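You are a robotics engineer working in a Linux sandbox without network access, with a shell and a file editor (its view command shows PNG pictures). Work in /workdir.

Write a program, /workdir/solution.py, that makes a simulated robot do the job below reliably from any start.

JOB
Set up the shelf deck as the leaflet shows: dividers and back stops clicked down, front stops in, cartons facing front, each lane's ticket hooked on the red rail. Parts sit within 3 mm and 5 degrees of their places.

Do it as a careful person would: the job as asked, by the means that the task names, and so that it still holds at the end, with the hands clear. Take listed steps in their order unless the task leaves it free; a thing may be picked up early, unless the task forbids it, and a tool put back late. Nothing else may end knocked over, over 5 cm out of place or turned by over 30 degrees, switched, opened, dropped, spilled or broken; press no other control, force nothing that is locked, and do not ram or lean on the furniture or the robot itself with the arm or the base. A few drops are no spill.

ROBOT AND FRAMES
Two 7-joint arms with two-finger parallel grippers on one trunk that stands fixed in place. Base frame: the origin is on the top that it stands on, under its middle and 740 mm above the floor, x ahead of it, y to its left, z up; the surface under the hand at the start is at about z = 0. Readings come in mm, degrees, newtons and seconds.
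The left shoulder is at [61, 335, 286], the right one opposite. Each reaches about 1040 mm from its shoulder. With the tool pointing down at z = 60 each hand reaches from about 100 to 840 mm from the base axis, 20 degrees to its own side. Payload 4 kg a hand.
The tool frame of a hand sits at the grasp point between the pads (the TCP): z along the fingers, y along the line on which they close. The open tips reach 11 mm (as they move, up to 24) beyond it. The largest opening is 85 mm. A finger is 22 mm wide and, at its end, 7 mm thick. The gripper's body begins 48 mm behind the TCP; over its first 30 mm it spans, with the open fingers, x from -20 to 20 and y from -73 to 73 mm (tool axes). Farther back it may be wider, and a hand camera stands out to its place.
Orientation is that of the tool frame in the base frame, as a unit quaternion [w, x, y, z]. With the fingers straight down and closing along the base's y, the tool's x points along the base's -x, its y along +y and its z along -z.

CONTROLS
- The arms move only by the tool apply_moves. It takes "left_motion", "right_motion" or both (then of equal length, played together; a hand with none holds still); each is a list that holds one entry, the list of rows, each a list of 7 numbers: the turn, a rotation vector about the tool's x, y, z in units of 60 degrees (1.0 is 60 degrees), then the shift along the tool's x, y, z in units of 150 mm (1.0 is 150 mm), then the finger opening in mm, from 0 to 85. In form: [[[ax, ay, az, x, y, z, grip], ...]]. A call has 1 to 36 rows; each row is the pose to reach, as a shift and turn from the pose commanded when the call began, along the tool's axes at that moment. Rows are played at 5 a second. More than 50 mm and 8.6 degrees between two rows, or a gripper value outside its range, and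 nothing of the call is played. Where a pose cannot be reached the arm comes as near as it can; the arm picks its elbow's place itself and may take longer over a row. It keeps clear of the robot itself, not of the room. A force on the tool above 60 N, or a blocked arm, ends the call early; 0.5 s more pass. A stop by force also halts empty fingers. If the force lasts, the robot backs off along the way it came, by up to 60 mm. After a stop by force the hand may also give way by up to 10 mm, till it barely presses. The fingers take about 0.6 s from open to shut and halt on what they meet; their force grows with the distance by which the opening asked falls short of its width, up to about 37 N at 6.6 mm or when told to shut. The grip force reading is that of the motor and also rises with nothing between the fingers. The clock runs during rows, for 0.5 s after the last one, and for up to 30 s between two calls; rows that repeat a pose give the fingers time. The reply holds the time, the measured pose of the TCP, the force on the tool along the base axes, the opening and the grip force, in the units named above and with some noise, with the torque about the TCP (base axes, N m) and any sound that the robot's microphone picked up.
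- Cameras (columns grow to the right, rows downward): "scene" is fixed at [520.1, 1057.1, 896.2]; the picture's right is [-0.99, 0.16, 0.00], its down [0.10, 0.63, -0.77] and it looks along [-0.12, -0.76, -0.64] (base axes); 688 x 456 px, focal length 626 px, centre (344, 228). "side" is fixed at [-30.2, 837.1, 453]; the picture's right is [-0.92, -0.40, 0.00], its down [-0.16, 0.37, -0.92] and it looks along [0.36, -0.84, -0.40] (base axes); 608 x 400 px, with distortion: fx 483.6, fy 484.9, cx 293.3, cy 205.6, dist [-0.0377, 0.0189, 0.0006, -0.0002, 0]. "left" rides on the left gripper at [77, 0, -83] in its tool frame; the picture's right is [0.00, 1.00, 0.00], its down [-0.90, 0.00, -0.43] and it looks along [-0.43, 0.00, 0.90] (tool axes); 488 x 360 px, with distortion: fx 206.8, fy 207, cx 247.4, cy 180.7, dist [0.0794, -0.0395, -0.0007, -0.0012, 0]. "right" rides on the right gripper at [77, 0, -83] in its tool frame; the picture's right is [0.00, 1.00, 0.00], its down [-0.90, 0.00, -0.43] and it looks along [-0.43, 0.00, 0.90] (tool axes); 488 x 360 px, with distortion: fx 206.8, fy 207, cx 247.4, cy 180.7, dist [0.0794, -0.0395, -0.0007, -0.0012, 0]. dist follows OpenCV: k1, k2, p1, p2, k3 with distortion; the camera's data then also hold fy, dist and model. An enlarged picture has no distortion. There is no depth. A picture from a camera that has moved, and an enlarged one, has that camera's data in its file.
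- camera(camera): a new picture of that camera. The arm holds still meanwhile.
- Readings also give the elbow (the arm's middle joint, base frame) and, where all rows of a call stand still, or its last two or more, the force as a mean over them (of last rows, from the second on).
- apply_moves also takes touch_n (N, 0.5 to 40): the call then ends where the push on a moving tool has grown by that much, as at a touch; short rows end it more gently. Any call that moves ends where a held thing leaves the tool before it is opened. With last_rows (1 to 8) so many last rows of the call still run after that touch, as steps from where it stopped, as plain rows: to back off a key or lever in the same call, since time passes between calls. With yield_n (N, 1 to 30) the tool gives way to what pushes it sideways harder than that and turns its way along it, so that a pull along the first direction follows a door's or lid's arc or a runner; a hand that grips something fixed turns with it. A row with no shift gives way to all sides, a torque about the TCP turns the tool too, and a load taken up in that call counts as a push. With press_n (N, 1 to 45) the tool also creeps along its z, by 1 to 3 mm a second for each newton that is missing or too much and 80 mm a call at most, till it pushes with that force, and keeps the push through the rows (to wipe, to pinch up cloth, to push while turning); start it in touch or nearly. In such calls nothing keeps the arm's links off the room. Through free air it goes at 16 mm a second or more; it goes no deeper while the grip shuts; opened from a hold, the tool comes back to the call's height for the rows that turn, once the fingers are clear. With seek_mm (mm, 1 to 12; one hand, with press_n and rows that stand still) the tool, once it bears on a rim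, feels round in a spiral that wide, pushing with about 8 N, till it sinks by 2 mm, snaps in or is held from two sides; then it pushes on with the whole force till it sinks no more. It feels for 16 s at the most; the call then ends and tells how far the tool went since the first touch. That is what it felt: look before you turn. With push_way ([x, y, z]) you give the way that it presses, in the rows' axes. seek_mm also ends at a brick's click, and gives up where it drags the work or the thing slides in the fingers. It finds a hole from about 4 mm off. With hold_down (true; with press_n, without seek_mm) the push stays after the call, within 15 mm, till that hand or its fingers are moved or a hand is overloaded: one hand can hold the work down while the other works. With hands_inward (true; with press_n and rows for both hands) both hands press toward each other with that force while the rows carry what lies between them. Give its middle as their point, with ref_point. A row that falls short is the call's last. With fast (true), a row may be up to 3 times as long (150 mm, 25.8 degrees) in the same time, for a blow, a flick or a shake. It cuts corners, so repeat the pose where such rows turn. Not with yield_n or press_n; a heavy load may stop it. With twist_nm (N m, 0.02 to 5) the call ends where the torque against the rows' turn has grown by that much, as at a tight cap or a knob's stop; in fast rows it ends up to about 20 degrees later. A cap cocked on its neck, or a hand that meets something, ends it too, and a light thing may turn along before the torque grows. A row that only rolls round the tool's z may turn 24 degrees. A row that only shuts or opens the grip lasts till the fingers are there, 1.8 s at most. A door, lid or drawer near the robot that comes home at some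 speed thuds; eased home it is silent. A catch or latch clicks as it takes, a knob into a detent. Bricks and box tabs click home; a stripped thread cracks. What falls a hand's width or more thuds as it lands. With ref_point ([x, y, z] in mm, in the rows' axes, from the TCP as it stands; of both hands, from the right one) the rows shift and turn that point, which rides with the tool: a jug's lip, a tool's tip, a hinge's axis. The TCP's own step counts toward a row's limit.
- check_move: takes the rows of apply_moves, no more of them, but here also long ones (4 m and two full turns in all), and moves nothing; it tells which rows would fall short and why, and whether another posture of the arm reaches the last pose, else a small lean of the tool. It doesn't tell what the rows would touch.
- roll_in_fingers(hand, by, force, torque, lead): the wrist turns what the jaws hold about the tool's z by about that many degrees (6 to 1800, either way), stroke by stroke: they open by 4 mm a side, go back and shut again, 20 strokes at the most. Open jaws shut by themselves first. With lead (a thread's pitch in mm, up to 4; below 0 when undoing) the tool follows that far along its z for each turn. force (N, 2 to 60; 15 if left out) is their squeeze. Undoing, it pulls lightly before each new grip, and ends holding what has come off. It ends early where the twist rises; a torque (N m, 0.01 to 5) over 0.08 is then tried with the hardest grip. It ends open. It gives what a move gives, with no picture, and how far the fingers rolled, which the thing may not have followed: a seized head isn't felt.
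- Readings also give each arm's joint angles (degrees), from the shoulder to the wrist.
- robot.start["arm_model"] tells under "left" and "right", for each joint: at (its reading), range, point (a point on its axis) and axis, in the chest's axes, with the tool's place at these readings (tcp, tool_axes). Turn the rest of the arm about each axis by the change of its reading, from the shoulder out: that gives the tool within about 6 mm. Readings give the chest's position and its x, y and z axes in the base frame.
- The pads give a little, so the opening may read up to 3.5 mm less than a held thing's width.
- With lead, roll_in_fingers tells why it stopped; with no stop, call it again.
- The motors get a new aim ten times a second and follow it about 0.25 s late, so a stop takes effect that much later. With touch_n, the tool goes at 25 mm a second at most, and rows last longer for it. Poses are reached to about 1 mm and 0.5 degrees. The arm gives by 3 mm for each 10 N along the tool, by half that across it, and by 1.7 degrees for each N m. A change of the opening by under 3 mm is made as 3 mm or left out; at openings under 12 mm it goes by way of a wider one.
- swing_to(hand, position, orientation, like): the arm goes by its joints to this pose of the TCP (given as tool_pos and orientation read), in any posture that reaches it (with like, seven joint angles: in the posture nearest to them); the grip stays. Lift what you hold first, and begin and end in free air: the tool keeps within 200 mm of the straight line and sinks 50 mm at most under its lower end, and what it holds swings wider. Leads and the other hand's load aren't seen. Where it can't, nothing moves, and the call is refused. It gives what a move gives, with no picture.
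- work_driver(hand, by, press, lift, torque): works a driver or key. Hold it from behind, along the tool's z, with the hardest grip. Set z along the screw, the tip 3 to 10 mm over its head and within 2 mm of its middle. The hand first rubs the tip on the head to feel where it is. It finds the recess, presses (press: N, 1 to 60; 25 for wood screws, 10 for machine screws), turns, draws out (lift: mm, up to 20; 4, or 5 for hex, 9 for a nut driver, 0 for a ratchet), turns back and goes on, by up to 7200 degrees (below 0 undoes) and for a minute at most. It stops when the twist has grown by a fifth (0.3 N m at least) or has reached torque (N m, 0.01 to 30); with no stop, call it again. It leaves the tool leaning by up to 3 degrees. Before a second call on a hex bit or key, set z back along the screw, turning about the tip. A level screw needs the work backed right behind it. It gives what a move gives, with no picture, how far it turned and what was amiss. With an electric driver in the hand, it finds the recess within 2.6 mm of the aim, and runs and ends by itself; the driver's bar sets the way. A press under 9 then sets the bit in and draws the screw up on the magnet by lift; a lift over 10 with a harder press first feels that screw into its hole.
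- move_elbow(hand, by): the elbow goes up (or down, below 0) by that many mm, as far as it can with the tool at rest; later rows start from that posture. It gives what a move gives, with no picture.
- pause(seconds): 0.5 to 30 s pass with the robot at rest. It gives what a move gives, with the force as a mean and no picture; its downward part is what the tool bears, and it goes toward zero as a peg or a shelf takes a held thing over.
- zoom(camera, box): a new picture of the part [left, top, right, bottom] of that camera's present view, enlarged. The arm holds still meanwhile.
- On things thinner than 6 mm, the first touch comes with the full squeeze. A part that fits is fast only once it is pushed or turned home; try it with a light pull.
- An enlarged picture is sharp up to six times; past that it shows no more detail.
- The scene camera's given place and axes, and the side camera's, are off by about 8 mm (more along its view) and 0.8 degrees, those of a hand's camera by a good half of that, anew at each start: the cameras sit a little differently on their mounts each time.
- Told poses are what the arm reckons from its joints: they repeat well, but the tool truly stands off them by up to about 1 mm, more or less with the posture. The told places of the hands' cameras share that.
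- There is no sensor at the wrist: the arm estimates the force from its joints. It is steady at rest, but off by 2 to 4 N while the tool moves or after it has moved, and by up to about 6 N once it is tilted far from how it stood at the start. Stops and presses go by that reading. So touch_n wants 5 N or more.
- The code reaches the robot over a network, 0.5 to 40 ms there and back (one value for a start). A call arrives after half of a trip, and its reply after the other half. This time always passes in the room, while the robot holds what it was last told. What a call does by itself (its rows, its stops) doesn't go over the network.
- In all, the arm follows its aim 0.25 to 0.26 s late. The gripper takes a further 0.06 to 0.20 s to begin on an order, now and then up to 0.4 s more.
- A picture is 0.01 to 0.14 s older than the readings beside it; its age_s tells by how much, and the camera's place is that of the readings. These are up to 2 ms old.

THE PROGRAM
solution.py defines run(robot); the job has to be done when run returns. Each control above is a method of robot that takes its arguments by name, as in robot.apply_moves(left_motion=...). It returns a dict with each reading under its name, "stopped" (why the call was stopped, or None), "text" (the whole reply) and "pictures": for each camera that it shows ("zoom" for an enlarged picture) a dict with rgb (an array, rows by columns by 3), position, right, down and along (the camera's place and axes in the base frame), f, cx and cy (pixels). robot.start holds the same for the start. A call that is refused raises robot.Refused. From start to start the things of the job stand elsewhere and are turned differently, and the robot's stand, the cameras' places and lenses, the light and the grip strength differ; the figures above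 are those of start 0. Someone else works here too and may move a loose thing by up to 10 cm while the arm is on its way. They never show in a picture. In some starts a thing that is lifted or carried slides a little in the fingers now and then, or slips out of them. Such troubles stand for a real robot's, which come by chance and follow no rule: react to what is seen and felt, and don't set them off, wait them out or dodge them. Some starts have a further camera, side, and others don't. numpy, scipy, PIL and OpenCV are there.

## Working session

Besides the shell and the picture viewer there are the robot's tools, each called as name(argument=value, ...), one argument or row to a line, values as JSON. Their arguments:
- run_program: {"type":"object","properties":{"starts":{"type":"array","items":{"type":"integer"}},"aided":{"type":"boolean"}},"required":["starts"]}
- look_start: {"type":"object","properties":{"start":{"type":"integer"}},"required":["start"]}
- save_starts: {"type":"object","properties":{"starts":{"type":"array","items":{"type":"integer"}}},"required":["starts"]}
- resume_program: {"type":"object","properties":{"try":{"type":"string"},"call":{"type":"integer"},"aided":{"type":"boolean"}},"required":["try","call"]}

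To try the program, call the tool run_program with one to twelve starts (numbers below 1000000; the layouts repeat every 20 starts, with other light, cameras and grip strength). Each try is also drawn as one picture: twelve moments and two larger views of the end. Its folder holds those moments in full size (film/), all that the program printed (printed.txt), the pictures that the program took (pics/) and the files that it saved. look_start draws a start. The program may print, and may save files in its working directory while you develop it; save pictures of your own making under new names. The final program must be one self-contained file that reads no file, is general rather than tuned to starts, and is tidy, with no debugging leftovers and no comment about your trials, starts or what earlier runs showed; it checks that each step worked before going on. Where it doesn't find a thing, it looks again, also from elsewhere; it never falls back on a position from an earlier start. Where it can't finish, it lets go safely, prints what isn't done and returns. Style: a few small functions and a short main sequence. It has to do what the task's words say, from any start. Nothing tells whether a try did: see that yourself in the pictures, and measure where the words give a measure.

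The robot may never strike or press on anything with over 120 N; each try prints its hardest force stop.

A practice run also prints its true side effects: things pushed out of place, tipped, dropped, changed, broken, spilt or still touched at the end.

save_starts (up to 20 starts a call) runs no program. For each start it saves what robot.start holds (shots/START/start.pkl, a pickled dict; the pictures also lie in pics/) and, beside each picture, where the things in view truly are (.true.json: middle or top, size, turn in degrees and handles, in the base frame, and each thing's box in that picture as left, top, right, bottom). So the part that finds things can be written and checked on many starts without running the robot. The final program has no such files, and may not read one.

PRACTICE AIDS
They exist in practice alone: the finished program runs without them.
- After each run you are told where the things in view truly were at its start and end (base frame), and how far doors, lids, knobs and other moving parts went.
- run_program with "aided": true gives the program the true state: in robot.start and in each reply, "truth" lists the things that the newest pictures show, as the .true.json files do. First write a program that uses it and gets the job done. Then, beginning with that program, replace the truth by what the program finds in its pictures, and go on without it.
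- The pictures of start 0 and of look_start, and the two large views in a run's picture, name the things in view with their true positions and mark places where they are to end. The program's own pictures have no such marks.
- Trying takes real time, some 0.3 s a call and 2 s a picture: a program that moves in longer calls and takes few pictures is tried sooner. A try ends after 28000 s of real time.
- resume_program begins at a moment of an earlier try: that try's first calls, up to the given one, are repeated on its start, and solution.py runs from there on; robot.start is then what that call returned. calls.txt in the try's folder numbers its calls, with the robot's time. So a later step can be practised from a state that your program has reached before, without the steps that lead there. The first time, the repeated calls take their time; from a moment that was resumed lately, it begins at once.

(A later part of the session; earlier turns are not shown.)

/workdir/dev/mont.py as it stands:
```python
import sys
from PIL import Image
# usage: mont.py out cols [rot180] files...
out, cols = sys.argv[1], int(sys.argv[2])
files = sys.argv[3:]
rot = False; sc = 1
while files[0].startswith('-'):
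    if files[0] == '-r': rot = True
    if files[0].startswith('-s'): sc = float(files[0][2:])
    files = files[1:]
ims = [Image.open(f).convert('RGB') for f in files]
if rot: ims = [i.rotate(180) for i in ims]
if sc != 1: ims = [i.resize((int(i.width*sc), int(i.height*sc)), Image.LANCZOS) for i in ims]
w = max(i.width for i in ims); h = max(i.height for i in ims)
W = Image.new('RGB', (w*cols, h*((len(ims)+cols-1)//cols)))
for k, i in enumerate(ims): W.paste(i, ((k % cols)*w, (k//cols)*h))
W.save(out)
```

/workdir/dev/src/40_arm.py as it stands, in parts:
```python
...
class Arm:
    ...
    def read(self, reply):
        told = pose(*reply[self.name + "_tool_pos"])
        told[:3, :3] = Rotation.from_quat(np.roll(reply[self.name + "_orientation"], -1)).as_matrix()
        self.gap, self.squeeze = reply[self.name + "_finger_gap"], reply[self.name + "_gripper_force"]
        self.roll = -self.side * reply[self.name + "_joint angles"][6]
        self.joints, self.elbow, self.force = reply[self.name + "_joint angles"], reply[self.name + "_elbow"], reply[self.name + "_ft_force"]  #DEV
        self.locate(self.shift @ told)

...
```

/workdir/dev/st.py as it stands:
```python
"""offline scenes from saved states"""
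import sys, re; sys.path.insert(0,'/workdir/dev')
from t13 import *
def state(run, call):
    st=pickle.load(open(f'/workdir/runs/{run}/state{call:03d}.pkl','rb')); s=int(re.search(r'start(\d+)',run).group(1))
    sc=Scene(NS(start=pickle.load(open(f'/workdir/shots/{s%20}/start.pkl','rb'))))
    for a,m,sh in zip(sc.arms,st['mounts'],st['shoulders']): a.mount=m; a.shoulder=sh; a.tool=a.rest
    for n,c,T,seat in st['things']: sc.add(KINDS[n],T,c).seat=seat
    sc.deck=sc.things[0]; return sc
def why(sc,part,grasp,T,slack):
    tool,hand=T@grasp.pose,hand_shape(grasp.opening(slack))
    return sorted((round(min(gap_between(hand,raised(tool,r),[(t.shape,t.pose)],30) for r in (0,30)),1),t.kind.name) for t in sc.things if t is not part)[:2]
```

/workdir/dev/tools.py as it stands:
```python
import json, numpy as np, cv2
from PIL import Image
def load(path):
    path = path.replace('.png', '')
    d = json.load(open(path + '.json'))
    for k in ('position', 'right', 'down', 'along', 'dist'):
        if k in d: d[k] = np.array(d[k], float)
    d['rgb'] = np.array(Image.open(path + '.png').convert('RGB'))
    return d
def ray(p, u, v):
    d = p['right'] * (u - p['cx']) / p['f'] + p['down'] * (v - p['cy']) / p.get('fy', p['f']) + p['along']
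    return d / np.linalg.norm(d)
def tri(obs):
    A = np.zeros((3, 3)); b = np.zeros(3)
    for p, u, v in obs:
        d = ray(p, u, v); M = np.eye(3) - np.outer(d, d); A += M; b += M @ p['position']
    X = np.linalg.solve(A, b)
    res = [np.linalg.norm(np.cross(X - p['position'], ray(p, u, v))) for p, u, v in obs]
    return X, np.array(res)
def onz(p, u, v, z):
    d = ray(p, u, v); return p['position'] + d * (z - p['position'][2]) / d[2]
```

```bash
cd /workdir && cat dev/src/45_scene.py dev/src/55_recover.py dev/src/60_plan.py
```

```text
# ---------------------------------------------------------------- getting about

class Scene:
    """The two arms and what is known of the things round them."""

    def __init__(self, robot):
        self.robot, self.things, self.lost, self.deck = robot, [], [], None
        self.left, self.right = self.arms = Arm(robot, "left"), Arm(robot, "right")
        self.left.other, self.right.other = self.right, self.left
        self.posts = [(COLUMN, pose(*arm.shoulder[:2])) for arm in self.arms] + [(TRUNK, np.eye(4))]

    def add(self, kind, T, colour=None):
        self.things.append(Thing(kind, colour, T, origin=T))
        return self.things[-1]

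    def lose(self, thing):
        self.lost.append(thing)
        self.things = [t for t in self.things if t is not thing or t is self.deck]

    def occupant(self, kind, place):
        return next((t for t in self.things if t.kind is kind and t.seat is not None and offset(t.seat, place)[0] < 1), None)

    def loose_parts(self):
        return [thing for thing in self.things if thing.kind.grasps and thing.seat is None]

    def nearest_first(self, point):
        return sorted(self.arms, key=lambda arm: -arm.side * point[1])

    def move_deck(self, T):
        shift = T @ inverse(self.deck.pose)
        for thing in self.things:
            if thing is self.deck or thing.seat is not None:
                thing.pose = shift @ thing.pose

    def bodies(self, *but):
        return [(thing.shape, thing.pose) for thing in self.things if thing not in but]

    def overhead(self, bodies, T, margin=20.0):
        """A tool pose raised so far that the bodies which go with it pass over all the parts."""
        held = [arm.load for arm in self.arms]
        tops = [t.corners[:, 2].max() for t in self.things if t.kind is not LEAFLETS and t not in held]
        lowest = min(apply(U, shape.corners)[:, 2].min() for shape, U in bodies)
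        return raised(T, max(0.0, max(tops + [100.0]) + margin - lowest))

    def room(self, arm, T, limit):
        """How far, up to a limit, a hand and its load stay from the leaflet, the robot's posts and the other hand."""
        tall = [(t.shape, t.pose) for t in self.things if t.kind is LEAFLETS] + self.posts + arm.other.bodies()
        return min(gap_between(shape, U, tall, limit) for shape, U in arm.bodies(T))


def hands_clear(poses, other_tool, margin):
    """Whether an open hand that goes through some poses keeps its distance from the other hand."""
    return all(gap_between(hand_shape(85), T, [(hand_shape(85), other_tool)], margin) >= margin for T in poses)


def routes(scene, arm, target):
    """Ways up, across and down to a pose: the plain one first, then higher ones and ones that bow outward."""
    level = max(scene.overhead(arm.bodies(pose(z=-T[2, 3]) @ T), np.eye(4))[2, 3]
                for T in [arm.tool] + arm.line(arm.tool, target, 100))
    limit = min(scene.room(arm, arm.tool, 30), scene.room(arm, target, 30)) - 5
    for extra, bow in ((0, 0), (60, 0), (30, 100), (130, 0), (30, -100)):
        A, B = (raised(T, max(0, level + extra - T[2, 3])) for T in (arm.tool, target))
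        across = arm.line(A, B)
        if bow:
            via = pose(x=bow) @ across[len(across) // 2]
            across = arm.line(A, via) + arm.line(via, B)
        up = arm.line(arm.tool, A, 30) + [A] if A[2, 3] > arm.tool[2, 3] + 1 else []
        down = [B] + arm.line(B, target, 30) if B[2, 3] > target[2, 3] + 1 else []
        if limit > 0 and all(scene.room(arm, T, limit) >= limit for T in up + across + down):
            yield up + across + down


def go(scene, arm, target):
    """Take the first route that the arm can follow, and tell whether there was one."""
    apart = arm.side * (apply(target, [0, 0, -200]) - apply(arm.other.tool, [0, 0, -200]))[1]
    if apart < 60 or not hands_clear([target], arm.other.tool, 30):
        return False
    for route in itertools.islice(routes(scene, arm, target), 3):
        if arm.can_follow(route):
            arm.play(route)
            note("  go", arm.name, target[:3, 3], len(route), offset(arm.tool, target), arm.wrist(arm.tool), arm.joints, arm.elbow[2])  #DEV
            return True
    return False


def withdraw(scene, arm):
    """Lift an empty hand clear of the parts, and only then open it wide."""
    arm.move(scene.overhead(arm.bodies(), arm.tool), 25)
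    arm.fingers(85)


def unwind(scene, arm):
    if offset(arm.tool, arm.rest)[0] > 10:
        go(scene, arm, arm.rest)
    arm.swing_to_rest()
    note("  unwound", arm.name, arm.joints)  #DEV


def park(scene, arm):
    if offset(arm.tool, arm.aside)[0] > 10:
        unwind(scene, arm)
        go(scene, arm, arm.aside)


def untangle(scene):
    for arm in 2 * scene.arms:
        with contextlib.suppress(Stuck):
            park(scene, arm)


def get_to(scene, arm, target):
    """Go to a pose. Where that fails, get the other arm out of the way, and then this one into its plain posture."""
    for remedy, hindrance in ((park, arm.other), (unwind, arm)):
        if go(scene, arm, target):
            return True
        remedy(scene, hindrance)
    return go(scene, arm, target)


def travel(scene, arm, target):
    if not get_to(scene, arm, target):
        arm.mishaps.append(target)
        raise Failed(f"the {arm.name} arm finds no way")


def make_room(scene, arm, poses, margin=30):
    """See to it that an arm can go through some poses, and park the other if that is in the way."""
    if not (hands_clear(poses, arm.other.tool, margin) and arm.can_follow(poses)):
        park(scene, arm.other)
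        if not arm.can_follow(poses):
            arm.mishaps.append(poses[-1])
            raise Failed(f"the {arm.name} arm does not get there")
# ---------------------------------------------------------------- finding things again

FREELY = (3, 3, 3, 5, 5, 5)


def check_parts(scene, views):
    """Count as lost the parts that some views should show clearly, and don't."""
    for part in [t for t in scene.things if t.kind.grasps and (t.seat is None or t.kind.prints)]:
        points, others = apply(part.pose, part.shape.points), scene.bodies(part)
        clear = [view for view in views if view.shows(points, others).mean() > 0.6][:4]
        if len(clear) > 1 and part not in [arm.load for arm in scene.arms]:
            quality = fit(part.shape, part.pose, clear, (2, 2, 0.5, 1, 1, 2), 3, others, pose(*part.middle))[1]
            note("   check", part.kind.name, part.middle, quality, len(clear))  #DEV
            if quality < 0.3:
                scene.lose(part)


def follow_rack(scene, part, views):
    """If the rack that a part rode on is no longer where it was, find it, and with it all its riders."""
    for rack in [t for t in scene.things if t.kind is RACKS.get(part.kind)]:
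        riders = [t for t in scene.things + [part] if gap_between(t.shape, t.pose, [(rack.shape, rack.pose)], 3) < 3]
        others = scene.bodies(*riders)
        if part in riders and fit(rack.shape, rack.pose, best_views(rack.shape, rack.pose, views, 3), ON_TOP, 3, others)[1] < 0.35:
            for T in spot(rack.kind, rack.colour, 1, views, surroundings(rack.middle, 130), UPRIGHT, others):
                shift = min((T, T @ HALF_TURN), key=lambda U: offset(U, rack.pose)[1]) @ inverse(rack.pose)
                note("MOVED rack", shift)  #DEV
                for thing in riders:
                    thing.pose = shift @ thing.pose


def judge(part, T, wholes, zooms, known):
    """Fit a part from a guess at its pose. Returns how well the views bear that out, and the pose."""
    shape, views = part.shape, best_views(part.shape, T, zooms + wholes, 5)
    T, quality = fit(shape, T, views, FREELY, 3, known, T @ pose(*shape.middle))
    inside = apply(T, shape.probes[0])
    depths = np.min([inside[:, 2]] + [other.distance(apply(inverse(U), inside)) for other, U in known], axis=0)
    if (depths < -1).mean() > 0.35 or gap_between(shape, T, known, apply(T, shape.corners)[:, 2].min()) > 6:
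        return 0.0, T
    merit = quality * np.mean([edge_scores(shape, T[None], view, 1.5)[0] for view in views])
    if part.colour not in (None, "grey"):
        merit *= min(1.0, 0.2 + 2 * np.mean([view.lookup(view.likeness(part.colour), inside) for view in wholes]))
    return merit, T


def likely_poses(scene, part, guesses, point, radius, wholes, zooms):
    """Poses at different places that a lost part may have, with their merits; the best come first."""
    shape, known = part.shape, scene.bodies()
    wholes, zooms = ([view.without(known) for view in views] for views in (wholes, zooms))
    views, area = (wholes, surroundings(point, 2 * radius)) if part.colour else (zooms, surroundings(point, radius))
    rests = resting_poses(shape) + [pose(z=z) for kind, z in RIDING_HEIGHTS.items() if kind is part.kind]
    guesses = guesses + spot(part.kind, part.colour, 3, views, area, rests, scene.bodies())
    guesses += sharpen(shape, tumbled_guesses(shape, zooms, known, point, radius, max(1.2, radius / 65)), zooms, 6)
    found = []
    for merit, T in sorted((judge(part, T, wholes, zooms, known) for T in guesses), key=lambda pair: -pair[0]):
        if all(np.linalg.norm(apply(T, shape.middle) - apply(U, shape.middle)) > 25 for _, U in found):
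            found.append((merit, T))
    turned = [judge(part, found[0][1] @ turn, wholes, zooms, known) for turn in lookalikes(shape)]
    scores = [merit * (1 + np.tanh(print_match(part, T, zooms, known) / 2) / 2) for merit, T in turned]
    note("   likely", [merit for merit, _ in found], "turned", [merit for merit, _ in turned], scores)  #DEV
    return [turned[np.argmax(scores)]] + found[1:]


def settled(shape, T):
    """A measured pose, made true to the top or the deck if the shape lies flat on it."""
    for rest, level in itertools.product(resting_poses(shape), (0, DECK_TOP)):
        U = pose(yaw=heading(T @ inverse(rest)), z=level) @ rest
        U[:2, 3] += (apply(T, shape.middle) - apply(U, shape.middle))[:2]
        if np.linalg.norm(apply(T, shape.corners) - apply(U, shape.corners), axis=1).max() < 2.2:
            return U
    return T


def sightings(scene, part, point):
    """Poses that a lost part may have near a point, seen from afar and then from close by, with their merits."""
    wholes, zooms = look_about(scene, point, 120)
    stash(scene, part, [v for pair in zip(wholes, zooms) for v in pair])  #DEV
    if len(wholes) > 1:
        follow_rack(scene, part, wholes)
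        check_parts(scene, zooms)
        for merit, T in likely_poses(scene, part, [part.pose, part.origin], point, 130, wholes, zooms)[:3]:
            middle, radius = apply(T, part.shape.middle), np.linalg.norm(part.shape.half) + 20
            wholes, zooms = look_about(scene, middle, radius, 30) if merit > 0.1 else ([], [])
            if len(wholes) > 1:
                stash(scene, dataclasses.replace(part, pose=T), [v for pair in zip(wholes, zooms) for v in pair])  #DEV
                yield likely_poses(scene, part, [T], middle, radius, wholes, zooms)[0]


def search_points(scene, thing):
    """Where a thing was, and then places all round that."""
    ring = [apply(pose(*thing.middle[:2], 20, azimuth), [190, 0, 0]) for azimuth in range(0, 360, 60)]
    return [np.r_[thing.middle[:2], 20]] + sorted(ring, key=lambda point: abs(point[0] - scene.deck.pose[0, 3]))


def find_part_again(scene, part):
    best, T = 0.2, None
    for merit, U in (seen for point in search_points(scene, part) for seen in sightings(scene, part, point)):
        note("  sighting", merit, U)  #DEV
        if merit > best:
            best, T = merit, settled(part.shape, U)
        if best > 0.33:
            break
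    if T is None:
        raise Unseen(f"a {part.kind.name} is not in sight")
    note("FOUND AGAIN", part.kind.name, T, best)  #DEV
    if part.seat is not None and not is_near(part.kind, T, scene.deck.pose @ part.seat):
        part.seat = None
    part.pose, part.proof = T, np.eye(len(part.kind.flips) or 1)[0]
    scene.things.append(part)


def find_again(scene, thing):
    """Find a thing that was moved or has fallen."""
    for arm in scene.arms:
        if not arm.load and arm.grip < 85:
            withdraw(scene, arm)
    if thing is not scene.deck:
        return find_part_again(scene, thing)
    for point in search_points(scene, thing):
        if (T := spot_deck(look_about(scene, point, 150)[0], point, 130)) is not None:
            return scene.move_deck(T)
    raise Unseen("the deck is not in sight")
# ---------------------------------------------------------------- choosing a grasp

PICK_SLACK, PUT_SLACK = 10, 5
Plan = collections.namedtuple("Plan", "part arm grasp final_grasp goal")


def backed(tool):
    """Where the last, straight stretch to a grasp begins."""
    return tool @ pose(z=-25)


def cheapest(options, surcharge):
    """Of (cost, option) pairs, the pair that is cheapest with a surcharge which is dear to work out."""
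    best = np.inf, None
    for cost, option in sorted(options, key=lambda pair: pair[0]):
        if cost < best[0] and cost + (extra := surcharge(option)) < best[0]:
            best = cost + extra, option
    return best


def crowding(scene, part, grasp, T, slack):
    """How tight it is for the opened hand round a part at a pose and on its way there; endless where it would touch."""
    tool, hand = T @ grasp.pose, hand_shape(grasp.opening(slack))
    floor = min(apply(tool, shape.corners)[:, 2].min() for shape in (hand, hand_shape(round(grasp.width))))
    if floor < -0.6 or any(gap_between(hand, U, [(part.shape, T)], 1) < 1 for U in (tool, raised(backed(tool), 30))):
        return np.inf
    gap = 12.0
    for U in (tool, backed(tool), raised(tool, 40)):
        gap = gap_between(hand, U, scene.bodies(part) + scene.posts, gap)
    outside = max(0, np.abs(apply(inverse(scene.deck.pose) @ tool, hand_shape(85, False).corners)[:, 1]).max() - 440)
    return 8 * (1 - gap / 12) ** 2 + 5 * max(0, 3 - gap) + 2 * (floor < 3) + outside / 10 if gap > 0.3 else np.inf


def is_buried(scene, part):
    others = [(t.shape, t.pose) for t in scene.loose_parts() if t is not part]
    return any(gap_between(part.shape, raised(part.pose, by), others, 1) <= 0 for by in range(4, 60, 4))


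def within_reach(arm, grasps, T):
    """The grasps by which an arm can take a part at a pose, or bring it there, each with its cost."""
    costs = {}
    for grasp in grasps:
        tool = T @ grasp.pose
        lean = np.degrees(np.arccos(np.clip(-tool[2, 2], -1, 1)))
        if lean < 62:
            strain = (arm.strain(tool) + arm.strain(raised(tool, 110))) / 2
            costs[grasp] = grasp.cost / 2 + (lean / 25) ** 2 + strain + arm.risk(tool)
    return {grasp: cost for grasp, cost in costs.items() if cost < np.inf}


def meeting(scene, giver, grasp, next_grasp):
    """The cost and the part's pose for passing it from one hand to the other."""
    hands = [(hand_shape(g.opening(2 * PICK_SLACK)), g.pose) for g in (grasp, next_grasp)]
    gap = gap_between(*hands[0], hands[1:], 20)
    if gap < 8:
        return np.inf, None
    a, b = grasp.pose[:3, 2], next_grasp.pose[:3, 2]
    level = np.eye(4)
    level[:3, :3] = Rotation.align_vectors([[0, giver.side, 0], [0, 0, -1]], [b - a, a + b + 0.01], [np.inf, 1])[0].as_matrix()
    level[:3, 3] = -level[:3, :3] @ (grasp.pose[:3, 3] + next_grasp.pose[:3, 3]) / 2
    options = []
    for yaw, pitch, roll in itertools.product((-30, 0, 30), (-50, -25, 0, 25), (-15, 0, 15)):
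        T = pose(scene.deck.pose[0, 3] + 40, 0, 270, yaw, pitch, roll) @ level
        strain = sum(arm.strain(U) + arm.risk(U) for arm, U in ((giver, T @ grasp.pose), (giver.other, T @ next_grasp.pose)))
        options.append((strain + (yaw ** 2 + pitch ** 2 + roll ** 2) / 40 ** 2 + (20 - gap) / 3, T))
    return min(options, key=lambda option: option[0])


def plan(scene, parts, places):
    """Choose a part, an arm, a grasp and one of the (cost, pose) places on the deck; and a change of hands if needed."""
    grasps, goals = parts[0].kind.grasps, [(cost, scene.deck.pose @ place) for cost, place in places]
    holder = next((arm for arm in scene.arms if arm.load), None)
    if holder:
        picks = {(holder.load, holder): {holder.grasp: 0.0}} if holder.load in parts else {}
    else:
        picks = {(part, arm): within_reach(arm, grasps, part.pose) for part in parts for arm in scene.arms}
    puts = {(k, arm): within_reach(arm, [arm.grasp] if arm.load else grasps, goal)
            for k, (_, goal) in enumerate(goals) for arm in scene.arms}
    burden = {part: 15 * is_buried(scene, part) for part in parts}
    at_pick = functools.cache(lambda part, grasp: 0 if holder else burden[part] + crowding(scene, part, grasp, part.pose, PICK_SLACK))
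    at_put = functools.cache(lambda part, grasp, k: crowding(scene, part, grasp, goals[k][1], PUT_SLACK))

    def surcharge(p):
        cost = at_pick(p.part, p.grasp)
        if cost < np.inf:
            cost += at_put(p.part, p.final_grasp, p.goal)
        if cost < np.inf and p.final_grasp is not p.grasp:
            cost += meeting(scene, p.arm, p.grasp, p.final_grasp)[0]
        return cost

    total, best = cheapest([(cost + puts[k, arm][grasp] + goals[k][0], Plan(part, arm, grasp, grasp, k))
                            for (part, arm), costs in picks.items() for grasp, cost in costs.items()
                            for k in range(len(goals)) if grasp in puts[k, arm]], surcharge)
    if total > 22:
        passes = [(18 + cost + later + goals[k][0], Plan(part, arm, grasp, final, k))
                  for (part, arm), costs in picks.items() for grasp, cost in costs.items()
                  for k in range(len(goals)) for final, later in puts[k, arm.other].items()
                  if grasp.pose[:3, 2] @ final.pose[:3, 2] < 0.2 and 18 + cost + later < min(total, 50)]
        total, best = min((total, best), cheapest(passes, surcharge), key=lambda pair: pair[0])
    if not best:
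        raise Blocked(f"there is no way to bring the {parts[0].kind.name} to its place")
    note("plan", best.part.kind.name, best.part.colour, best.part.pose, best.arm.name, "total", total, "w", best.grasp.width, "pick", best.part.pose @ best.grasp.pose @ DOWN, "put", goals[best.goal][1] @ best.final_grasp.pose @ DOWN, "HANDOVER" * (best.grasp is not best.final_grasp), "crowd", at_pick(best.part, best.grasp), at_put(best.part, best.final_grasp, best.goal))  #DEV
    return best._replace(goal=places[best.goal][1])


def free_places(scene, part):
    """Places on the bare top, with their costs and in the deck's frame, where a part can be put aside."""
    others = scene.bodies(part) + scene.posts
    radius = np.linalg.norm(part.shape.half[:2])

    def cost(T):
        point = apply(scene.deck.pose @ T, [[0, 0, 10]])
        room = min(shape.nearest(apply(inverse(U), point), radius + 90) for shape, U in others) - radius
        return (90 - room) / 6 + np.linalg.norm(point - part.middle) / 200 + 50 * (room < 10)

    spots = sorted(spread_over(np.arange(-120, 121, 30), np.arange(-360, 361, 30), [0]), key=cost)
    spots = [spots[0], next(T for T in spots if offset(T, spots[0])[0] > 100)]
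    rests = [(0 if rest[2, 2] > 0.99 else 6 + apply(rest, part.shape.middle)[2] / 3, rest) for rest in resting_poses(part.shape)]
    return [(cost(T) + extra, T @ pose(yaw=yaw) @ pose(*-apply(rest, part.shape.middle)[:2]) @ rest)
            for T in spots for extra, rest in sorted(rests, key=lambda pair: pair[0])[:3] for yaw in (0, 90, 180, 270)]


def slides(part, way, others):
    """Shifts along the top that lead a part to where it has most room in a direction, and that room."""
    shifts = [pose(*apply(pose(yaw=way), [length, 0, 0])) for length in range(0, 91, 15)]
    gaps = [0.0, *itertools.takewhile(bool, (gap_between(part.shape, shift @ part.pose, others, 35) for shift in shifts[1:]))]
    return shifts[:np.argmax(gaps) + 1], max(gaps)


def plan_drag(scene, part):
    """An arm, a pose of its shut fingers on a part, and a shift along the top that gives the part more room."""
    others, hand = scene.bodies(part) + scene.posts, hand_shape(0)
    line = part.middle + np.outer(np.arange(0, 60, 0.5), [0, 0, 1])
    top = line[np.flatnonzero(np.r_[True, part.shape.distance(apply(inverse(part.pose), line[1:])) < 0])[-1]]
    options = []
    for way in range(0, 360, 10):
        shifts, room = slides(part, way, others)
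        for arm, lean, turn in itertools.product(scene.arms, (0, 25), range(0, 360, 45)) if room > 4 else ():
            T = pose(*top, yaw=way, pitch=lean) @ pose(z=tip_reach(0), yaw=turn) @ DOWN
            cost = arm.strain(T) + arm.strain(shifts[-1] @ T) + arm.risk(T) + lean / 10 + len(shifts) / 2 - room / 3
            options.append((cost, (arm, T, shifts)))

    def touches(option):
        return np.inf if any(gap_between(hand, shift @ option[1], others, 2) < 2 for shift in option[2]) else 0

    best = cheapest(options, touches)[1]
    if not best:
        raise Blocked(f"there is no way to get at the {part.kind.name}")
    note("DRAG", part.kind.name, best[0].name, best[1] @ DOWN, best[2][-1][:2, 3])  #DEV
    return best[0], part, best[1], best[2][-1]
```

```bash
cd /workdir && cat dev/t37.py; for r in 021_start47 021_start48; do echo == $r; grep -n "plan ticket" runs/$r/log.txt | head -1 | cut -c1-10 | cut -d: -f1 | xargs -I{} tail -n +{} runs/$r/log.txt | grep -v "  go " | cut -c1-230; done
```

```text
from sv import *
run=sys.argv[1]; d=f'/workdir/runs/{run}'; last=int(sorted(glob.glob(d+'/state*.pkl'),key=lambda f:int(re.findall(r'(\d+)\.pkl',f)[0]))[-1].split('state')[-1][:-4])
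st=pickle.load(open(f'{d}/state{last:03d}.pkl','rb')); sc=state(run,last)
print('shifts',[S[:3,3] for S in st['shifts']],'deck',xyz(sc.deck.pose))
fs=sorted([f for f in glob.glob(d+'/pics/*.png')],key=lambda f:int(f.split('/')[-1].split('_')[0]))[-10:]
arms={a.name:FakeArm(a.mount) for a in sc.arms}; views=[]
for f in fs:
    k=f.split('_')[-1][:-4]
    if k!='zoom': cur=k
    else: views.append(vload(f,arms[cur]))
ims=[]
for v in views:
    D,q=fit(DECK,sc.deck.pose,[v],(2,2,0.3,0,0,0.3),3,sc.bodies(sc.deck)); out=[]; items=[(DECK,D,(255,0,255))]
    for y in LANES:
        seat=D@pose(-84.5,y,24); T,qq=fit(TICKET,seat,[v],(1,3,0.3,0.3,0.3,1),4,[b for b in sc.bodies() if b[0] is not TICKET]); out.append(f'{(inverse(seat)@T)[1,3]:.1f}({qq:.2f})'); items.append((TICKET,T))
    print(xyz(D)[[0,1,3]],round(q,2),*out); ims.append(overlay(v,items))
sheet(ims,'/workdir/view/a.png',3)
== 021_start47
1454 c929 1231.8 plan ticket pink [127.8 11.7 20.0 4.3 0.00 0.00] right total 6.2 w 48 pick [116.0 10.8 68.9 -175.7 10.0 0.00] put [256.4 233.0 72.8 -179.8 10.0 0.02]  crowd 0.88 3.4
1457 c934 1236.4   seen 0.90 [-0.77 -0.29 -0.01] 0.15
1463 c936 1243.5   at [0.12 -0.13 -0.12 -0.05 -0.02 0.06] [1.90 0.50 1.70]
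1465 c937 1245.4   grip 48.0 37.8 [1.80 0.50 1.80]
1478 c944 1253.8    bearings 2 0.66 [-0.97 0.09 0.30]
1478 c944 1253.8 MOVED deck 0.66 [-0.97 0.09 0.30]
1478 c944 1253.8    anchor left 0.84 153 [-0.21 -0.13 -0.02] [-1.01 -0.58 -0.03]
1478 c944 1253.8    anchor right 0.78 67 [0.53 0.15 -0.06] [-0.49 -0.82 0.39]
1480 c946 1253.8   hold 2 0.89 [0.14 -0.25 -1.71 -0.02 -0.79 -0.04]
1480 c946 1253.8    print ticket pink [259.4 233.6 65.6 0.39 0.45 0.06] 0 [0.35 -2.10]
1485 c948 1258.3   touch 1.43 [0.33 -0.04] [0.80 0.00 6.1]
1490 c953 1263.4    bearings 2 0.94 [-0.22 -0.11 -0.24]
1490 c953 1263.4    anchor left 0.84 151 [-0.01 -0.13 -0.05] [-1.00 -0.46 0.02]
1490 c953 1263.4    anchor right 0.92 65 [-0.04 -0.06 -0.02] [-0.45 -0.76 0.41]
1491 c955 1263.4   sits 0.88 [0.53 -0.60 -0.85 0.02 -0.33 -0.51] 1.13 0.61
1492 c955 1263.4 plan ticket blue [121.4 89.2 20.0 4.6 0.00 0.00] right total 5.0 w 48 pick [109.7 88.3 68.9 -175.4 10.0 0.00] put [256.0 104.6 72.9 -179.6 10.0 0.02]  crowd 0.88 3.6
1494 c960 1266.6   seen 0.88 [-0.81 0.10 0.00] 0.16
1498 c962 1272.9   at [-0.39 -0.07 -0.09 -0.18 -0.27 0.40] [-0.70 -2.00 1.10]
1499 c963 1274.3   grip 48.0 37.7 [-0.70 -2.00 1.30]
1509 c970 1281.3    bearings 2 0.85 [-0.37 0.10 -0.33]
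1509 c970 1281.3 MOVED deck 0.85 [-0.37 0.10 -0.33]
1509 c970 1281.3    anchor left 0.87 161 [-0.05 -0.07 -0.15] [-0.94 -0.39 0.17]
1509 c970 1281.3    anchor right 0.92 54 [0.06 -0.00 -0.01] [-0.51 -0.76 0.42]
1511 c972 1281.3   hold 2 0.98 [-0.46 -0.09 -0.27 0.04 -0.53 -0.02]
1511 c972 1281.3    print ticket blue [259.5 104.7 64.2 0.50 0.28 0.22] 0 [0.35 -0.45]
1516 c974 1285.7   touch 0.23 [0.13 0.10] [0.60 -1.30 4.8]
1521 c979 1290.7    bearings 2 0.88 [0.07 -0.19 0.03]
1521 c979 1290.7    anchor left 0.85 143 [-0.03 -0.21 -0.12] [-0.91 -0.18 0.29]
1522 c979 1290.7    anchor right 0.96 68 [0.15 -0.28 0.00] [-0.66 -0.48 0.42]
1523 c981 1290.7   sits 0.81 [0.83 -0.36 0.03 -0.04 -0.53 0.33] 0.74 0.63
1523 c981 1290.7 plan ticket green [133.6 -66.4 20.0 4.1 0.00 0.00] left total 5.2 w 48 pick [124.6 -67.0 69.1 -175.9 0.00 0.00] put [258.0 169.3 73.1 -179.9 0.01 0.02]  crowd 0.90 3.7
1528 c984 1298.3   unwound right [3.5 -3.3 16.8 105.3 1.00 77.6 13.2]
1533 c991 1304.9   seen 0.99 [-1.76 0.62 -0.01] 0.18
1538 c993 1311.4   at [-0.97 -0.22 0.14 0.11 0.11 -0.05] [-0.80 -0.20 2.50]
1539 c994 1312.9   grip 48.0 37.8 [-0.40 1.50 1.70]
1553 c1001 1323.3    bearings 2 0.94 [1.28 0.90 0.05]
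1553 c1001 1323.3 MOVED deck 0.94 [1.28 0.90 0.05]
1553 c1001 1323.3    anchor left 0.00 0 [0.00 0.00 0.00] [-0.91 -0.18 0.29]
1553 c1001 1323.3    anchor right 0.95 137 [0.01 -0.06 0.09] [-0.67 -0.42 0.33]
1555 c1003 1323.3   hold 2 0.93 [0.34 -0.01 -0.74 0.03 0.48 -0.04]
1555 c1003 1323.3    print ticket green [259.8 169.0 65.1 0.15 -0.85 0.14] 0 [0.35 -0.81]
1561 c1005 1327.8   touch 0.86 [0.21 0.45] [-0.20 1.30 4.2]
1565 c1010 1332.4    bearings 2 0.96 [-0.02 0.03 0.05]
1565 c1010 1332.4    anchor left 0.00 0 [0.00 0.00 0.00] [-0.91 -0.18 0.29]
1565 c1010 1332.4    anchor right 0.97 125 [0.05 0.00 0.07] [-0.72 -0.42 0.25]
1567 c1012 1332.4   sits 0.91 [0.00 0.12 0.27 -0.05 0.08 0.51] 0.31 0.51
1582 c1032 1349.9    check carton [346.4 234.5 84.3] 0.83 3
1582 c1032 1349.9    check carton [345.5 170.2 84.3] 0.94 3
1582 c1032 1349.9    check ticket [268.4 233.5 42.1] 0.66 2
1582 c1032 1349.9    check ticket [268.2 170.3 43.2] 0.87 2
1583 c1032 1349.9    check ticket [269.0 105.8 43.0] 0.80 2
1583 c1032 1349.9    check carton [310.5 234.3 84.7] 0.88 3
1583 c1032 1349.9    check carton [312.2 105.3 84.2] 0.88 2
1583 c1032 1349.9    check carton [346.2 106.7 85.1] 0.88 2
1583 c1032 1349.9    check carton [310.5 169.2 85.0] 1.00 2
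1587 c1035 1355.4   unwound left [0.90 -3.1 14.4 105.2 0.70 77.6 13.2]
1592 c1040 1362.7   unwound right [1.80 -2.90 15.2 105.1 0.90 77.9 13.1]
== 021_start48
1475 c913 1190.2 plan ticket pink [225.8 -188.1 20.0 6.0 0.00 0.00] left total 6.1 w 48 pick [216.9 -189.0 69.1 -174.0 0.00 0.00] put [260.4 137.2 73.1 -180.0 -0.01 0.00]  crowd 0.90 4.1
1479 c916 1195.5   unwound right [0.90 -2.70 14.4 104.9 0.70 78.0 13.2]
1485 c923 1203.1   seen 0.99 [0.57 0.28 -0.02] 0.05
1489 c925 1209.4   at [-0.07 0.46 0.52 0.23 0.04 -0.08] [0.00 1.70 1.00]
1491 c926 1210.9   grip 48.0 38.3 [0.00 1.70 1.20]
1504 c933 1221.2    bearings 2 0.77 [-0.03 -1.55 -0.14]
1504 c933 1221.2 MOVED deck 0.77 [-0.03 -1.55 -0.14]
1504 c933 1221.2    anchor left 0.00 0 [0.00 0.00 0.00] [0.36 0.58 0.10]
1504 c933 1221.2    anchor right 0.77 165 [0.01 -0.04 0.01] [0.92 -0.09 0.10]
1506 c935 1221.2   hold 2 0.95 [-0.22 -0.41 -0.20 -0.05 -0.18 0.04]
1506 c935 1221.2    print ticket pink [260.2 137.2 63.2 0.08 0.11 -0.40] 0 [0.35 -1.71]
1511 c937 1225.6   touch 0.20 [-0.07 0.64] [0.50 0.80 0.40]
1516 c942 1230.1    bearings 2 0.86 [0.02 -0.91 0.18]
1516 c942 1230.1 MOVED deck 0.86 [0.02 -0.91 0.18]
1516 c942 1230.1    anchor left 0.95 38 [-0.13 0.07 0.02] [0.49 0.51 0.08]
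1516 c942 1230.1    anchor right 0.83 143 [0.02 -0.00 -0.07] [0.90 -0.09 0.17]
1518 c944 1230.1   sits 0.92 [-0.15 1.81 -0.37 -0.34 0.48 0.02] 1.96 0.59
1518 c944 1230.1 plan ticket blue [217.6 -110.6 20.0 6.0 0.00 0.00] left total 4.8 w 48 pick [205.8 -111.9 68.9 -174.0 10.0 0.00] put [257.7 6.7 72.9 -179.9 10.0 0.00]  crowd 0.88 3.4
1522 c947 1236.2   unwound right [2.80 -3.0 16.1 105.2 0.90 77.8 13.1]
1526 c954 1241.6   seen 0.90 [0.75 0.15 -0.01] 0.07
1531 c956 1248.6   at [-0.12 -1.23 0.49 0.14 0.33 0.10] [-0.20 0.80 -0.80]
1532 c957 1249.9   grip 48.0 38.6 [-0.50 0.50 -0.90]
1537 c960 1254.5    heard thud
1537 c960 1254.5 DROPPED ticket [261.8 6.2 110.0 -0.10 -0.10 0.12]
1537 c960 1254.5 TROUBLE a ticket is not where it was
1555 c982 1273.2    check carton [347.5 7.0 84.5] 0.90 2
1556 c982 1273.2    check carton [312.1 6.1 84.9] 0.76 3
1556 c982 1273.2    check ticket [269.2 136.7 42.6] 0.75 2
1562 c982 1273.2    option ticket blue 0.44 [202.5 45.3 4.3 0.00 90.0 80.8] True
1569 c982 1273.2    likely [0.54 0.02 0.00] turned [0.21 0.00 0.35 0.55] [0.21 0.00 0.22 0.55]
1578 c983 1273.2    check: left hand would fall short: row 13, 14, 15, 16, 17, 18 (row 13: the arm would meet the robot's body; short by 1.0 mm and 68.0 degrees; another posture of the arm reaches the last pose)
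1579 c984 1273.2    check: left hand would fall short: row 14, 15, 16, 17, 18 (row 14: the arm would meet the robot's body; short by 1.0 mm and 62.0 degrees; another posture of the arm reaches the last pose)
1580 c985 1273.2    check: left hand would fall short: row 13, 14, 15, 16, 17, 18, 19, 20 (row 13: joint 6, 7 at its end (1 is at the shoulder); short by 3.0 mm and 34.0 degrees; another posture of the arm reaches the last pose)
1580 c986 1273.2    check: left hand would fall short: row 13, 14, 15, 16, 17, 18 (row 13: the arm would meet the robot's body; short by 1.0 mm and 68.0 degrees; another posture of the arm reaches the last pose)
1581 c987 1273.2    check: left hand would fall short: row 14, 15, 16, 17, 18 (row 14: the arm would meet the robot's body; short by 1.0 mm and 62.0 degrees; another posture of the arm reaches the last pose)
1582 c988 1273.2    check: left hand would fall short: row 13, 14, 15, 16, 17, 18, 19, 20 (row 13: joint 6, 7 at its end (1 is at the shoulder); short by 3.0 mm and 34.0 degrees; another posture of the arm reaches the last pose)
1585 c991 1291.3   unwound left [-3.1 -2.70 10.4 104.9 0.80 78.0 13.4]
1608 c1011 1308.2    option ticket blue 0.68 [208.4 8.1 4.5 0.00 -90.0 -81.4] True
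1608 c1011 1308.2    option ticket blue 0.20 [240.1 19.5 24.0 -77.2 0.00 90.0] True
1616 c1011 1308.2    likely [0.70] turned [0.19 0.18 0.35 0.69] [0.19 0.12 0.22 0.69]
1616 c1011 1308.2   sighting 0.69 [208.2 7.9 4.4 -170.3 -89.9 88.4]
1616 c1011 1308.2 FOUND AGAIN ticket [208.2 7.9 4.5 0.00 -90.0 -81.8] 0.69
1617 c1011 1308.2 plan ticket blue [208.2 7.9 4.5 0.00 -90.0 -81.8] left total 30.3 w 38 pick [201.9 26.2 23.8 8.2 -10.0 0.00] put [257.7 6.7 72.9 -179.9 10.0 0.00] HANDOVER crowd 2.00 3.4
1627 c1012 1308.2    check: left hand would fall short: row 15, 16 (row 15: the arm would meet the robot's body; short by 0.0 mm and 39.0 degrees; another posture of the arm reaches the last pose)
1628 c1013 1308.2    check: left hand would fall short: row 15, 16, 17, 18 (row 15: the arm would meet the robot's body; short by 0.0 mm and 45.0 degrees; another posture of the arm reaches the last pose)
1629 c1014 1308.2    check: left hand would fall short: row 15, 16, 17 (row 15: the arm would meet the robot's body; short by 2.0 mm and 38.0 degrees; another posture of the arm reaches the last pose)
1630 c1015 1308.2    check: left hand would fall short: row 15, 16 (row 15: the arm would meet the robot's body; short by 0.0 mm and 39.0 degrees; another posture of the arm reaches the last pose)
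1631 c1016 1308.2    check: left hand would fall short: row 15, 16, 17, 18 (row 15: the arm would meet the robot's body; short by 0.0 mm and 45.0 degrees; another posture of the arm reaches the last pose)
1631 c1017 1308.2    check: left hand would fall short: row 15, 16, 17 (row 15: the arm would meet the robot's body; short by 2.0 mm and 38.0 degrees; another posture of the arm reaches the last pose)
1636 c1020 1329.8   unwound left [1.80 -3.1 15.3 105.3 0.80 77.7 13.1]
1640 c1024 1335.5   seen 0.84 [0.07 -0.63 -0.03] 0.06
1646 c1026 1343.8   at [0.63 0.35 -0.05 0.14 -0.12 -0.19] [-2.70 0.20 -0.50]
1647 c1027 1345.3   grip 38.0 38.8 [-3.0 1.20 4.9]
1664 c1035 1360.3   hold 2 0.89 [0.46 0.04 -0.59 0.03 0.02 0.02]
1664 c1035 1360.3    print ticket blue [399.0 9.9 237.4 71.7 -24.3 -7.0] 0 [1.00 -0.19]
1670 c1037 1365.4   taker at [-0.20 -0.41 0.47 0.16 -0.02 -0.07]
1672 c1038 1366.9   grip 48.0 39.0 [3.4 -3.4 -0.30]
1682 c1043 1374.3   unwound left [-9.2 -2.80 4.8 105.0 0.30 77.7 14.1]
1699 c1051 1384.9    bearings 2 0.85 [-0.30 -0.11 -0.26]
1699 c1051 1384.9 MOVED deck 0.85 [-0.30 -0.11 -0.26]
1699 c1051 1384.9    anchor left 0.85 169 [0.04 -0.00 -0.05] [0.45 0.51 0.13]
1699 c1051 1384.9    anchor right 0.94 54 [-0.19 -0.05 -0.01] [1.10 -0.04 0.18]
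1701 c1053 1384.9   hold 2 0.95 [-1.56 -0.19 1.07 -0.06 -0.15 0.10]
1701 c1053 1384.9    print ticket blue [260.1 6.5 63.4 0.36 0.13 0.04] 0 [1.00 -0.28]
1706 c1055 1389.3   touch -0.67 [0.28 0.58] [1.20 -1.80 3.3]
1712 c1060 1393.9    bearings 2 0.83 [0.05 -0.05 0.03]
1712 c1060 1393.9    anchor left 0.81 145 [0.02 -0.01 0.00] [0.42 0.52 0.13]
1712 c1060 1393.9    anchor right 0.91 45 [0.00 -0.15 -0.01] [1.09 0.10 0.18]
1713 c1062 1393.9   sits 0.87 [0.74 0.63 -0.85 -0.12 -0.48 0.17] 1.23 0.53
1714 c1062 1393.9 plan ticket green [234.2 -266.1 20.0 6.0 0.00 0.00] left total 7.1 w 48 pick [225.3 -267.0 69.1 -174.0 0.00 0.00] put [260.1 71.0 73.1 179.8 -0.01 0.00]  crowd 0.90 3.9
1718 c1065 1400.3   unwound right [2.40 -3.0 15.8 105.3 0.90 77.7 13.3]
1724 c1072 1406.9   seen 0.96 [0.69 0.55 -0.02] 0.00
1729 c1074 1413.1   at [-0.49 0.38 -0.01 0.23 0.01 -0.11] [0.30 -0.10 0.40]
1730 c1075 1414.7   grip 48.0 38.8 [0.30 -0.10 0.80]
1745 c1082 1424.9    bearings 2 0.94 [0.25 0.52 0.24]
1745 c1082 1424.9    anchor left 0.00 0 [0.00 0.00 0.00] [0.42 0.52 0.13]
1745 c1082 1424.9    anchor right 0.91 140 [0.56 0.51 -0.04] [0.54 -0.40 0.22]
1747 c1084 1424.9   hold 2 0.99 [-1.07 -0.21 -0.03 -0.09 -0.38 0.04]
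1747 c1084 1424.9    print ticket green [258.6 72.0 62.4 -0.15 0.39 -0.44] 0 [0.35 -0.40]
1752 c1086 1429.1   touch -0.29 [-0.04 -1.26] [-1.30 1.60 2.90]
1757 c1091 1433.7    bearings 2 0.93 [-0.34 0.01 0.24]
1757 c1091 1433.7    anchor left 0.00 1 [0.00 0.00 0.00] [0.42 0.52 0.13]
1758 c1091 1433.7    anchor right 0.90 126 [0.03 0.08 -0.14] [0.51 -0.49 0.36]
1759 c1093 1433.7   sits 0.78 [-0.00 -0.50 -0.44 -0.05 0.67 -0.80] 0.69 1.04
1775 c1113 1450.7    check carton [348.1 135.3 85.5] 0.84 2
1776 c1113 1450.7    check carton [311.5 71.1 84.3] 0.91 2
1776 c1113 1450.7    check carton [346.7 70.9 85.6] 0.82 3
1776 c1113 1450.7    check carton [346.9 7.0 84.5] 0.84 3
1776 c1113 1450.7    check carton [311.5 6.2 84.9] 0.85 3
1776 c1113 1450.7    check ticket [269.2 136.9 42.6] 0.75 2
1776 c1113 1450.7    check ticket [269.3 70.5 42.5] 0.78 2
1776 c1113 1450.7    check carton [312.1 135.3 84.3] 0.85 3
1777 c1113 1450.7    check ticket [269.4 7.7 42.1] 0.57 2
1781 c1116 1457.4   unwound left [7.7 -3.4 20.5 105.3 1.40 77.8 12.3]
1786 c1121 1464.7   unwound right [2.30 -3.1 15.8 105.3 0.70 77.8 13.4]
```

```bash
cd /workdir && cat > dev/t38.py <<'EOF'
from sv import *
run=sys.argv[1]; first=int(sys.argv[2]); d=f'/workdir/runs/{run}'
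last=int(sorted(glob.glob(d+'/state*.pkl'),key=lambda f:int(re.findall(r'(\d+)\.pkl',f)[0]))[-1].split('state')[-1][:-4])
sc=state(run,last)
calls=open(d+'/calls.txt').read().splitlines()
print(calls[:3]); print(calls[first:first+3])
fs=sorted([f for f in glob.glob(d+'/pics/*.png')],key=lambda f:int(f.split('/')[-1].split('_')[0]))
print(fs[-40:])
EOF
python3 dev/t38.py 021_start47 940 | cut -c1-1500; sed -n 1,60p dev/sv.py; sed -n 1,80p dev/dbg.py
```

```text
['1 1.2 s apply_moves', '2 8.9 s swing_to', '3 15.7 s swing_to']
['941 1251.2 s check_move', '942 1253.8 s apply_moves', '943 1253.8 s zoom']
['/workdir/runs/021_start47/pics/982_zoom.png', '/workdir/runs/021_start47/pics/983_zoom.png', '/workdir/runs/021_start47/pics/984_zoom.png', '/workdir/runs/021_start47/pics/989_zoom.png', '/workdir/runs/021_start47/pics/998_zoom.png', '/workdir/runs/021_start47/pics/999_zoom.png', '/workdir/runs/021_start47/pics/1000_zoom.png', '/workdir/runs/021_start47/pics/1001_zoom.png', '/workdir/runs/021_start47/pics/1007_zoom.png', '/workdir/runs/021_start47/pics/1008_zoom.png', '/workdir/runs/021_start47/pics/1009_zoom.png', '/workdir/runs/021_start47/pics/1010_zoom.png', '/workdir/runs/021_start47/pics/1015_zoom.png', '/workdir/runs/021_start47/pics/1025_zoom.png', '/workdir/runs/021_start47/pics/1026_zoom.png', '/workdir/runs/021_start47/pics/1027_zoom.png', '/workdir/runs/021_start47/pics/1028_zoom.png', '/workdir/runs/021_start47/pics/1034_zoom.png', '/workdir/runs/021_start47/pics/1035_zoom.png', '/workdir/runs/021_start47/pics/1036_zoom.png', '/workdir/runs/021_start47/pics/1037_zoom.png', '/workdir/runs/021_start47/pics/1047_zoom.png', '/workdir/runs/021_start47/pics/1056_zoom.png', '/workdir/runs/021_start47/pics/1057_zoom.png', '/workdir/runs/021_start47/pics/1058_zoom.png',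 '/workdir/runs/021_start47/pics/1059_zoom.png', '/workdir/runs/021_start47/pics/1065_zoom.png', '/workdir/runs/021_start47/pics/1066_zoom.png', '/workdir/runs/021_start47/pics/1067_zoom.png', '/workdir/runs/021_start47/pics/1068_zoom.png', '/workdir/runs/021_start47/pics/1071_left.png', '/workdir/runs/02
"""offline replay of a run's survey"""
from st import *
def surveyed(run):
    d=f'/workdir/runs/{run}'; first=int(sorted(glob.glob(d+'/state*.pkl'))[0][-7:-4])
    sc=state(run,first)
    arms={a.name:FakeArm(a.mount) for a in sc.arms}
    calls=open(d+'/calls.txt').read().splitlines()
    fs=[f for f in sorted(glob.glob(d+'/pics/*.png')) if '/000_' not in f]
    wholes=[]; n=0
    for f in fs:
        k=f.split('_')[-1][:-4]
        if k!='zoom':
            wholes.append(vload(f,arms[k]))
        if k=='right': n+=1
        if n==8: break
    return sc,wholes[1:]
def true_things(run):
    s=int(run.split('start')[1]); out={}
    for f in glob.glob(f'/workdir/shots/{s%20}/pics/*.true.json'):
        for t in json.load(open(f))['things']: out[(t['name'],tuple(t['centre']))]=t
    return list(out.values())
def from_log(run):
    """the survey's whole views and the deck, with the mounts that the log tells"""
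    d=f'/workdir/runs/{run}'; log=open(d+'/log.txt').read(); arms={}
    for n,m,p in re.findall(r'mount (\w+) \[(.*?)\] \[(.*?)\]',log):
        arms[n]=FakeArm(twist(np.array(m.split(),float))); deck=pose(*map(float,p.split()))
    wholes=[]; n=0
    for f in [f for f in sorted(glob.glob(d+'/pics/*.png')) if '/000_' not in f]:
        k=f.split('_')[-1][:-4]
        if k!='zoom': wholes.append(vload(f,arms[k]))
        n+=k=='right'
        if n==8: break
    return deck,wholes[1:]
"""Offline helpers: load the program's parts and its pictures."""
import glob, json, os, sys, time, pickle
os.environ['OMP_NUM_THREADS'] = '1'; os.environ['OPENBLAS_NUM_THREADS'] = '1'
for f in sorted(glob.glob('/workdir/dev/src/*.py')):
    exec(compile(open(f).read(), f, 'exec'))
def note(*a): pass
def shot(*a): pass
def keep(*a): pass
def stash(*a): pass
from tools import load
from types import SimpleNamespace as NS
np.set_printoptions(precision=2, suppress=True, linewidth=170)
TOOL_CAM = np.eye(4); TOOL_CAM[:3, :3] = Rotation.from_matrix(np.c_[[0, 1, 0], [-0.9022, 0, -0.4313], [-0.4313, 0, 0.9022]]).as_matrix(); TOOL_CAM[:3, 3] = [76.6, 0, -83.5]
class FakeArm:
    def __init__(s, mount=None, gap=85): s.mount = np.eye(4) if mount is None else mount; s.gap = gap; s.shift = np.eye(4); s.tool = np.eye(4); s.other = NS(gap=85, tool=pose(-2000, 0, -2000))
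def vload(path, arm):
    p = load(path); T = np.eye(4); T[:3, :3] = Rotation.from_matrix(np.c_[p['right'], p['down'], p['along']]).as_matrix(); T[:3, 3] = p['position']
    arm.tool = T @ inverse(TOOL_CAM)
    return View(p, arm)
def overlay(view, items, hand=False, gamma=0.7, up=1):
    im = np.ascontiguousarray((255 * (view.rgb / 255.) ** gamma).astype(np.uint8))
    if up != 1: im = cv2.resize(im, None, fx=up, fy=up, interpolation=cv2.INTER_CUBIC)
    if hand: items = list(items) + [(*view.hands[0], (0, 255, 255))]
    for it in items:
        shape, T = it[:2]; col = it[2] if len(it) > 2 else (255, 255, 0)
        ok = shape.seen_from(apply(inverse(T), view.camera[:3, 3]))
        for u, v in np.rint((view.project(apply(T, shape.points[ok])) + .5) * up - .5).astype(int):
            if 0 <= u < im.shape[1] and 0 <= v < im.shape[0]: im[v, u] = col
    return im
def sheet(ims, name, cols=4):
    ims = [i if i.ndim == 3 else np.dstack([i] * 3) for i in ims]
    ims = [i if i.dtype == np.uint8 else (np.clip(i, 0, 1) * 255).astype(np.uint8) for i in ims]
    while len(ims) % cols: ims.append(ims[0] * 0)
    cv2.imwrite(name, np.ascontiguousarray(np.vstack([np.hstack(ims[i:i + cols]) for i in range(0, len(ims), cols)])[..., ::-1]))
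def xyz(T): return np.r_[T[:3, 3], Rotation.from_matrix(T[:3, :3]).as_euler('xyz', degrees=True)[::-1]]
def truth(s):
    T = {}
    for f in glob.glob(f'/workdir/shots/{s % 20}/pics/*.true.json'):
        for t in json.load(open(f))['things']: T[(t['name'], tuple(t['centre']))] = t
    return list(T.values())
def oldmount(m):
    M = np.eye(4); M[:3, 3] = m[:3]; M[:3, :3] = Rotation.from_rotvec(np.radians(m[3:])).as_matrix().T; return M
```

```bash
cd /workdir && P=runs/021_start47/pics; python3 dev/mont.py view/a.png 3 $P/1036_zoom.png $P/1037_zoom.png $P/1056_zoom.png $P/1057_zoom.png $P/1058_zoom.png $P/1059_zoom.png $P/1065_zoom.png $P/1066_zoom.png $P/1068_zoom.png; ls runs/021_start47 | tr '\n' ' ' | cut -c1-300; ls runs/021_start47/film; ls $P | sort -n | tail -12
```

```text
calls.txt film film.png log.txt pics printed.txt s083_pickdivider.jpg s095_holddivider.jpg s1001_deck.jpg s1003_holdticket.jpg s1012_sitsticket.jpg s107_sitsdivider.jpg s112_pickdivider.jpg s124_holddivider.jpg s136_sitsdivider.jpg s141_pickdivider.jpg s158_holddivider.jpg s170_sitsdivider.jpg s175_
00_0s.png
01_42s.png
02_79s.png
03_155s.png
04_222s.png
05_311s.png
06_480s.png
07_669s.png
08_872s.png
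09_1026s.png
10_1210s.png
11_1365s.png
1080_left.json
1080_left.png
1081_zoom.json
1081_zoom.png
1084_left.json
1084_left.png
1085_zoom.json
1085_zoom.png
1088_left.json
1088_left.png
1089_zoom.json
1089_zoom.png
```

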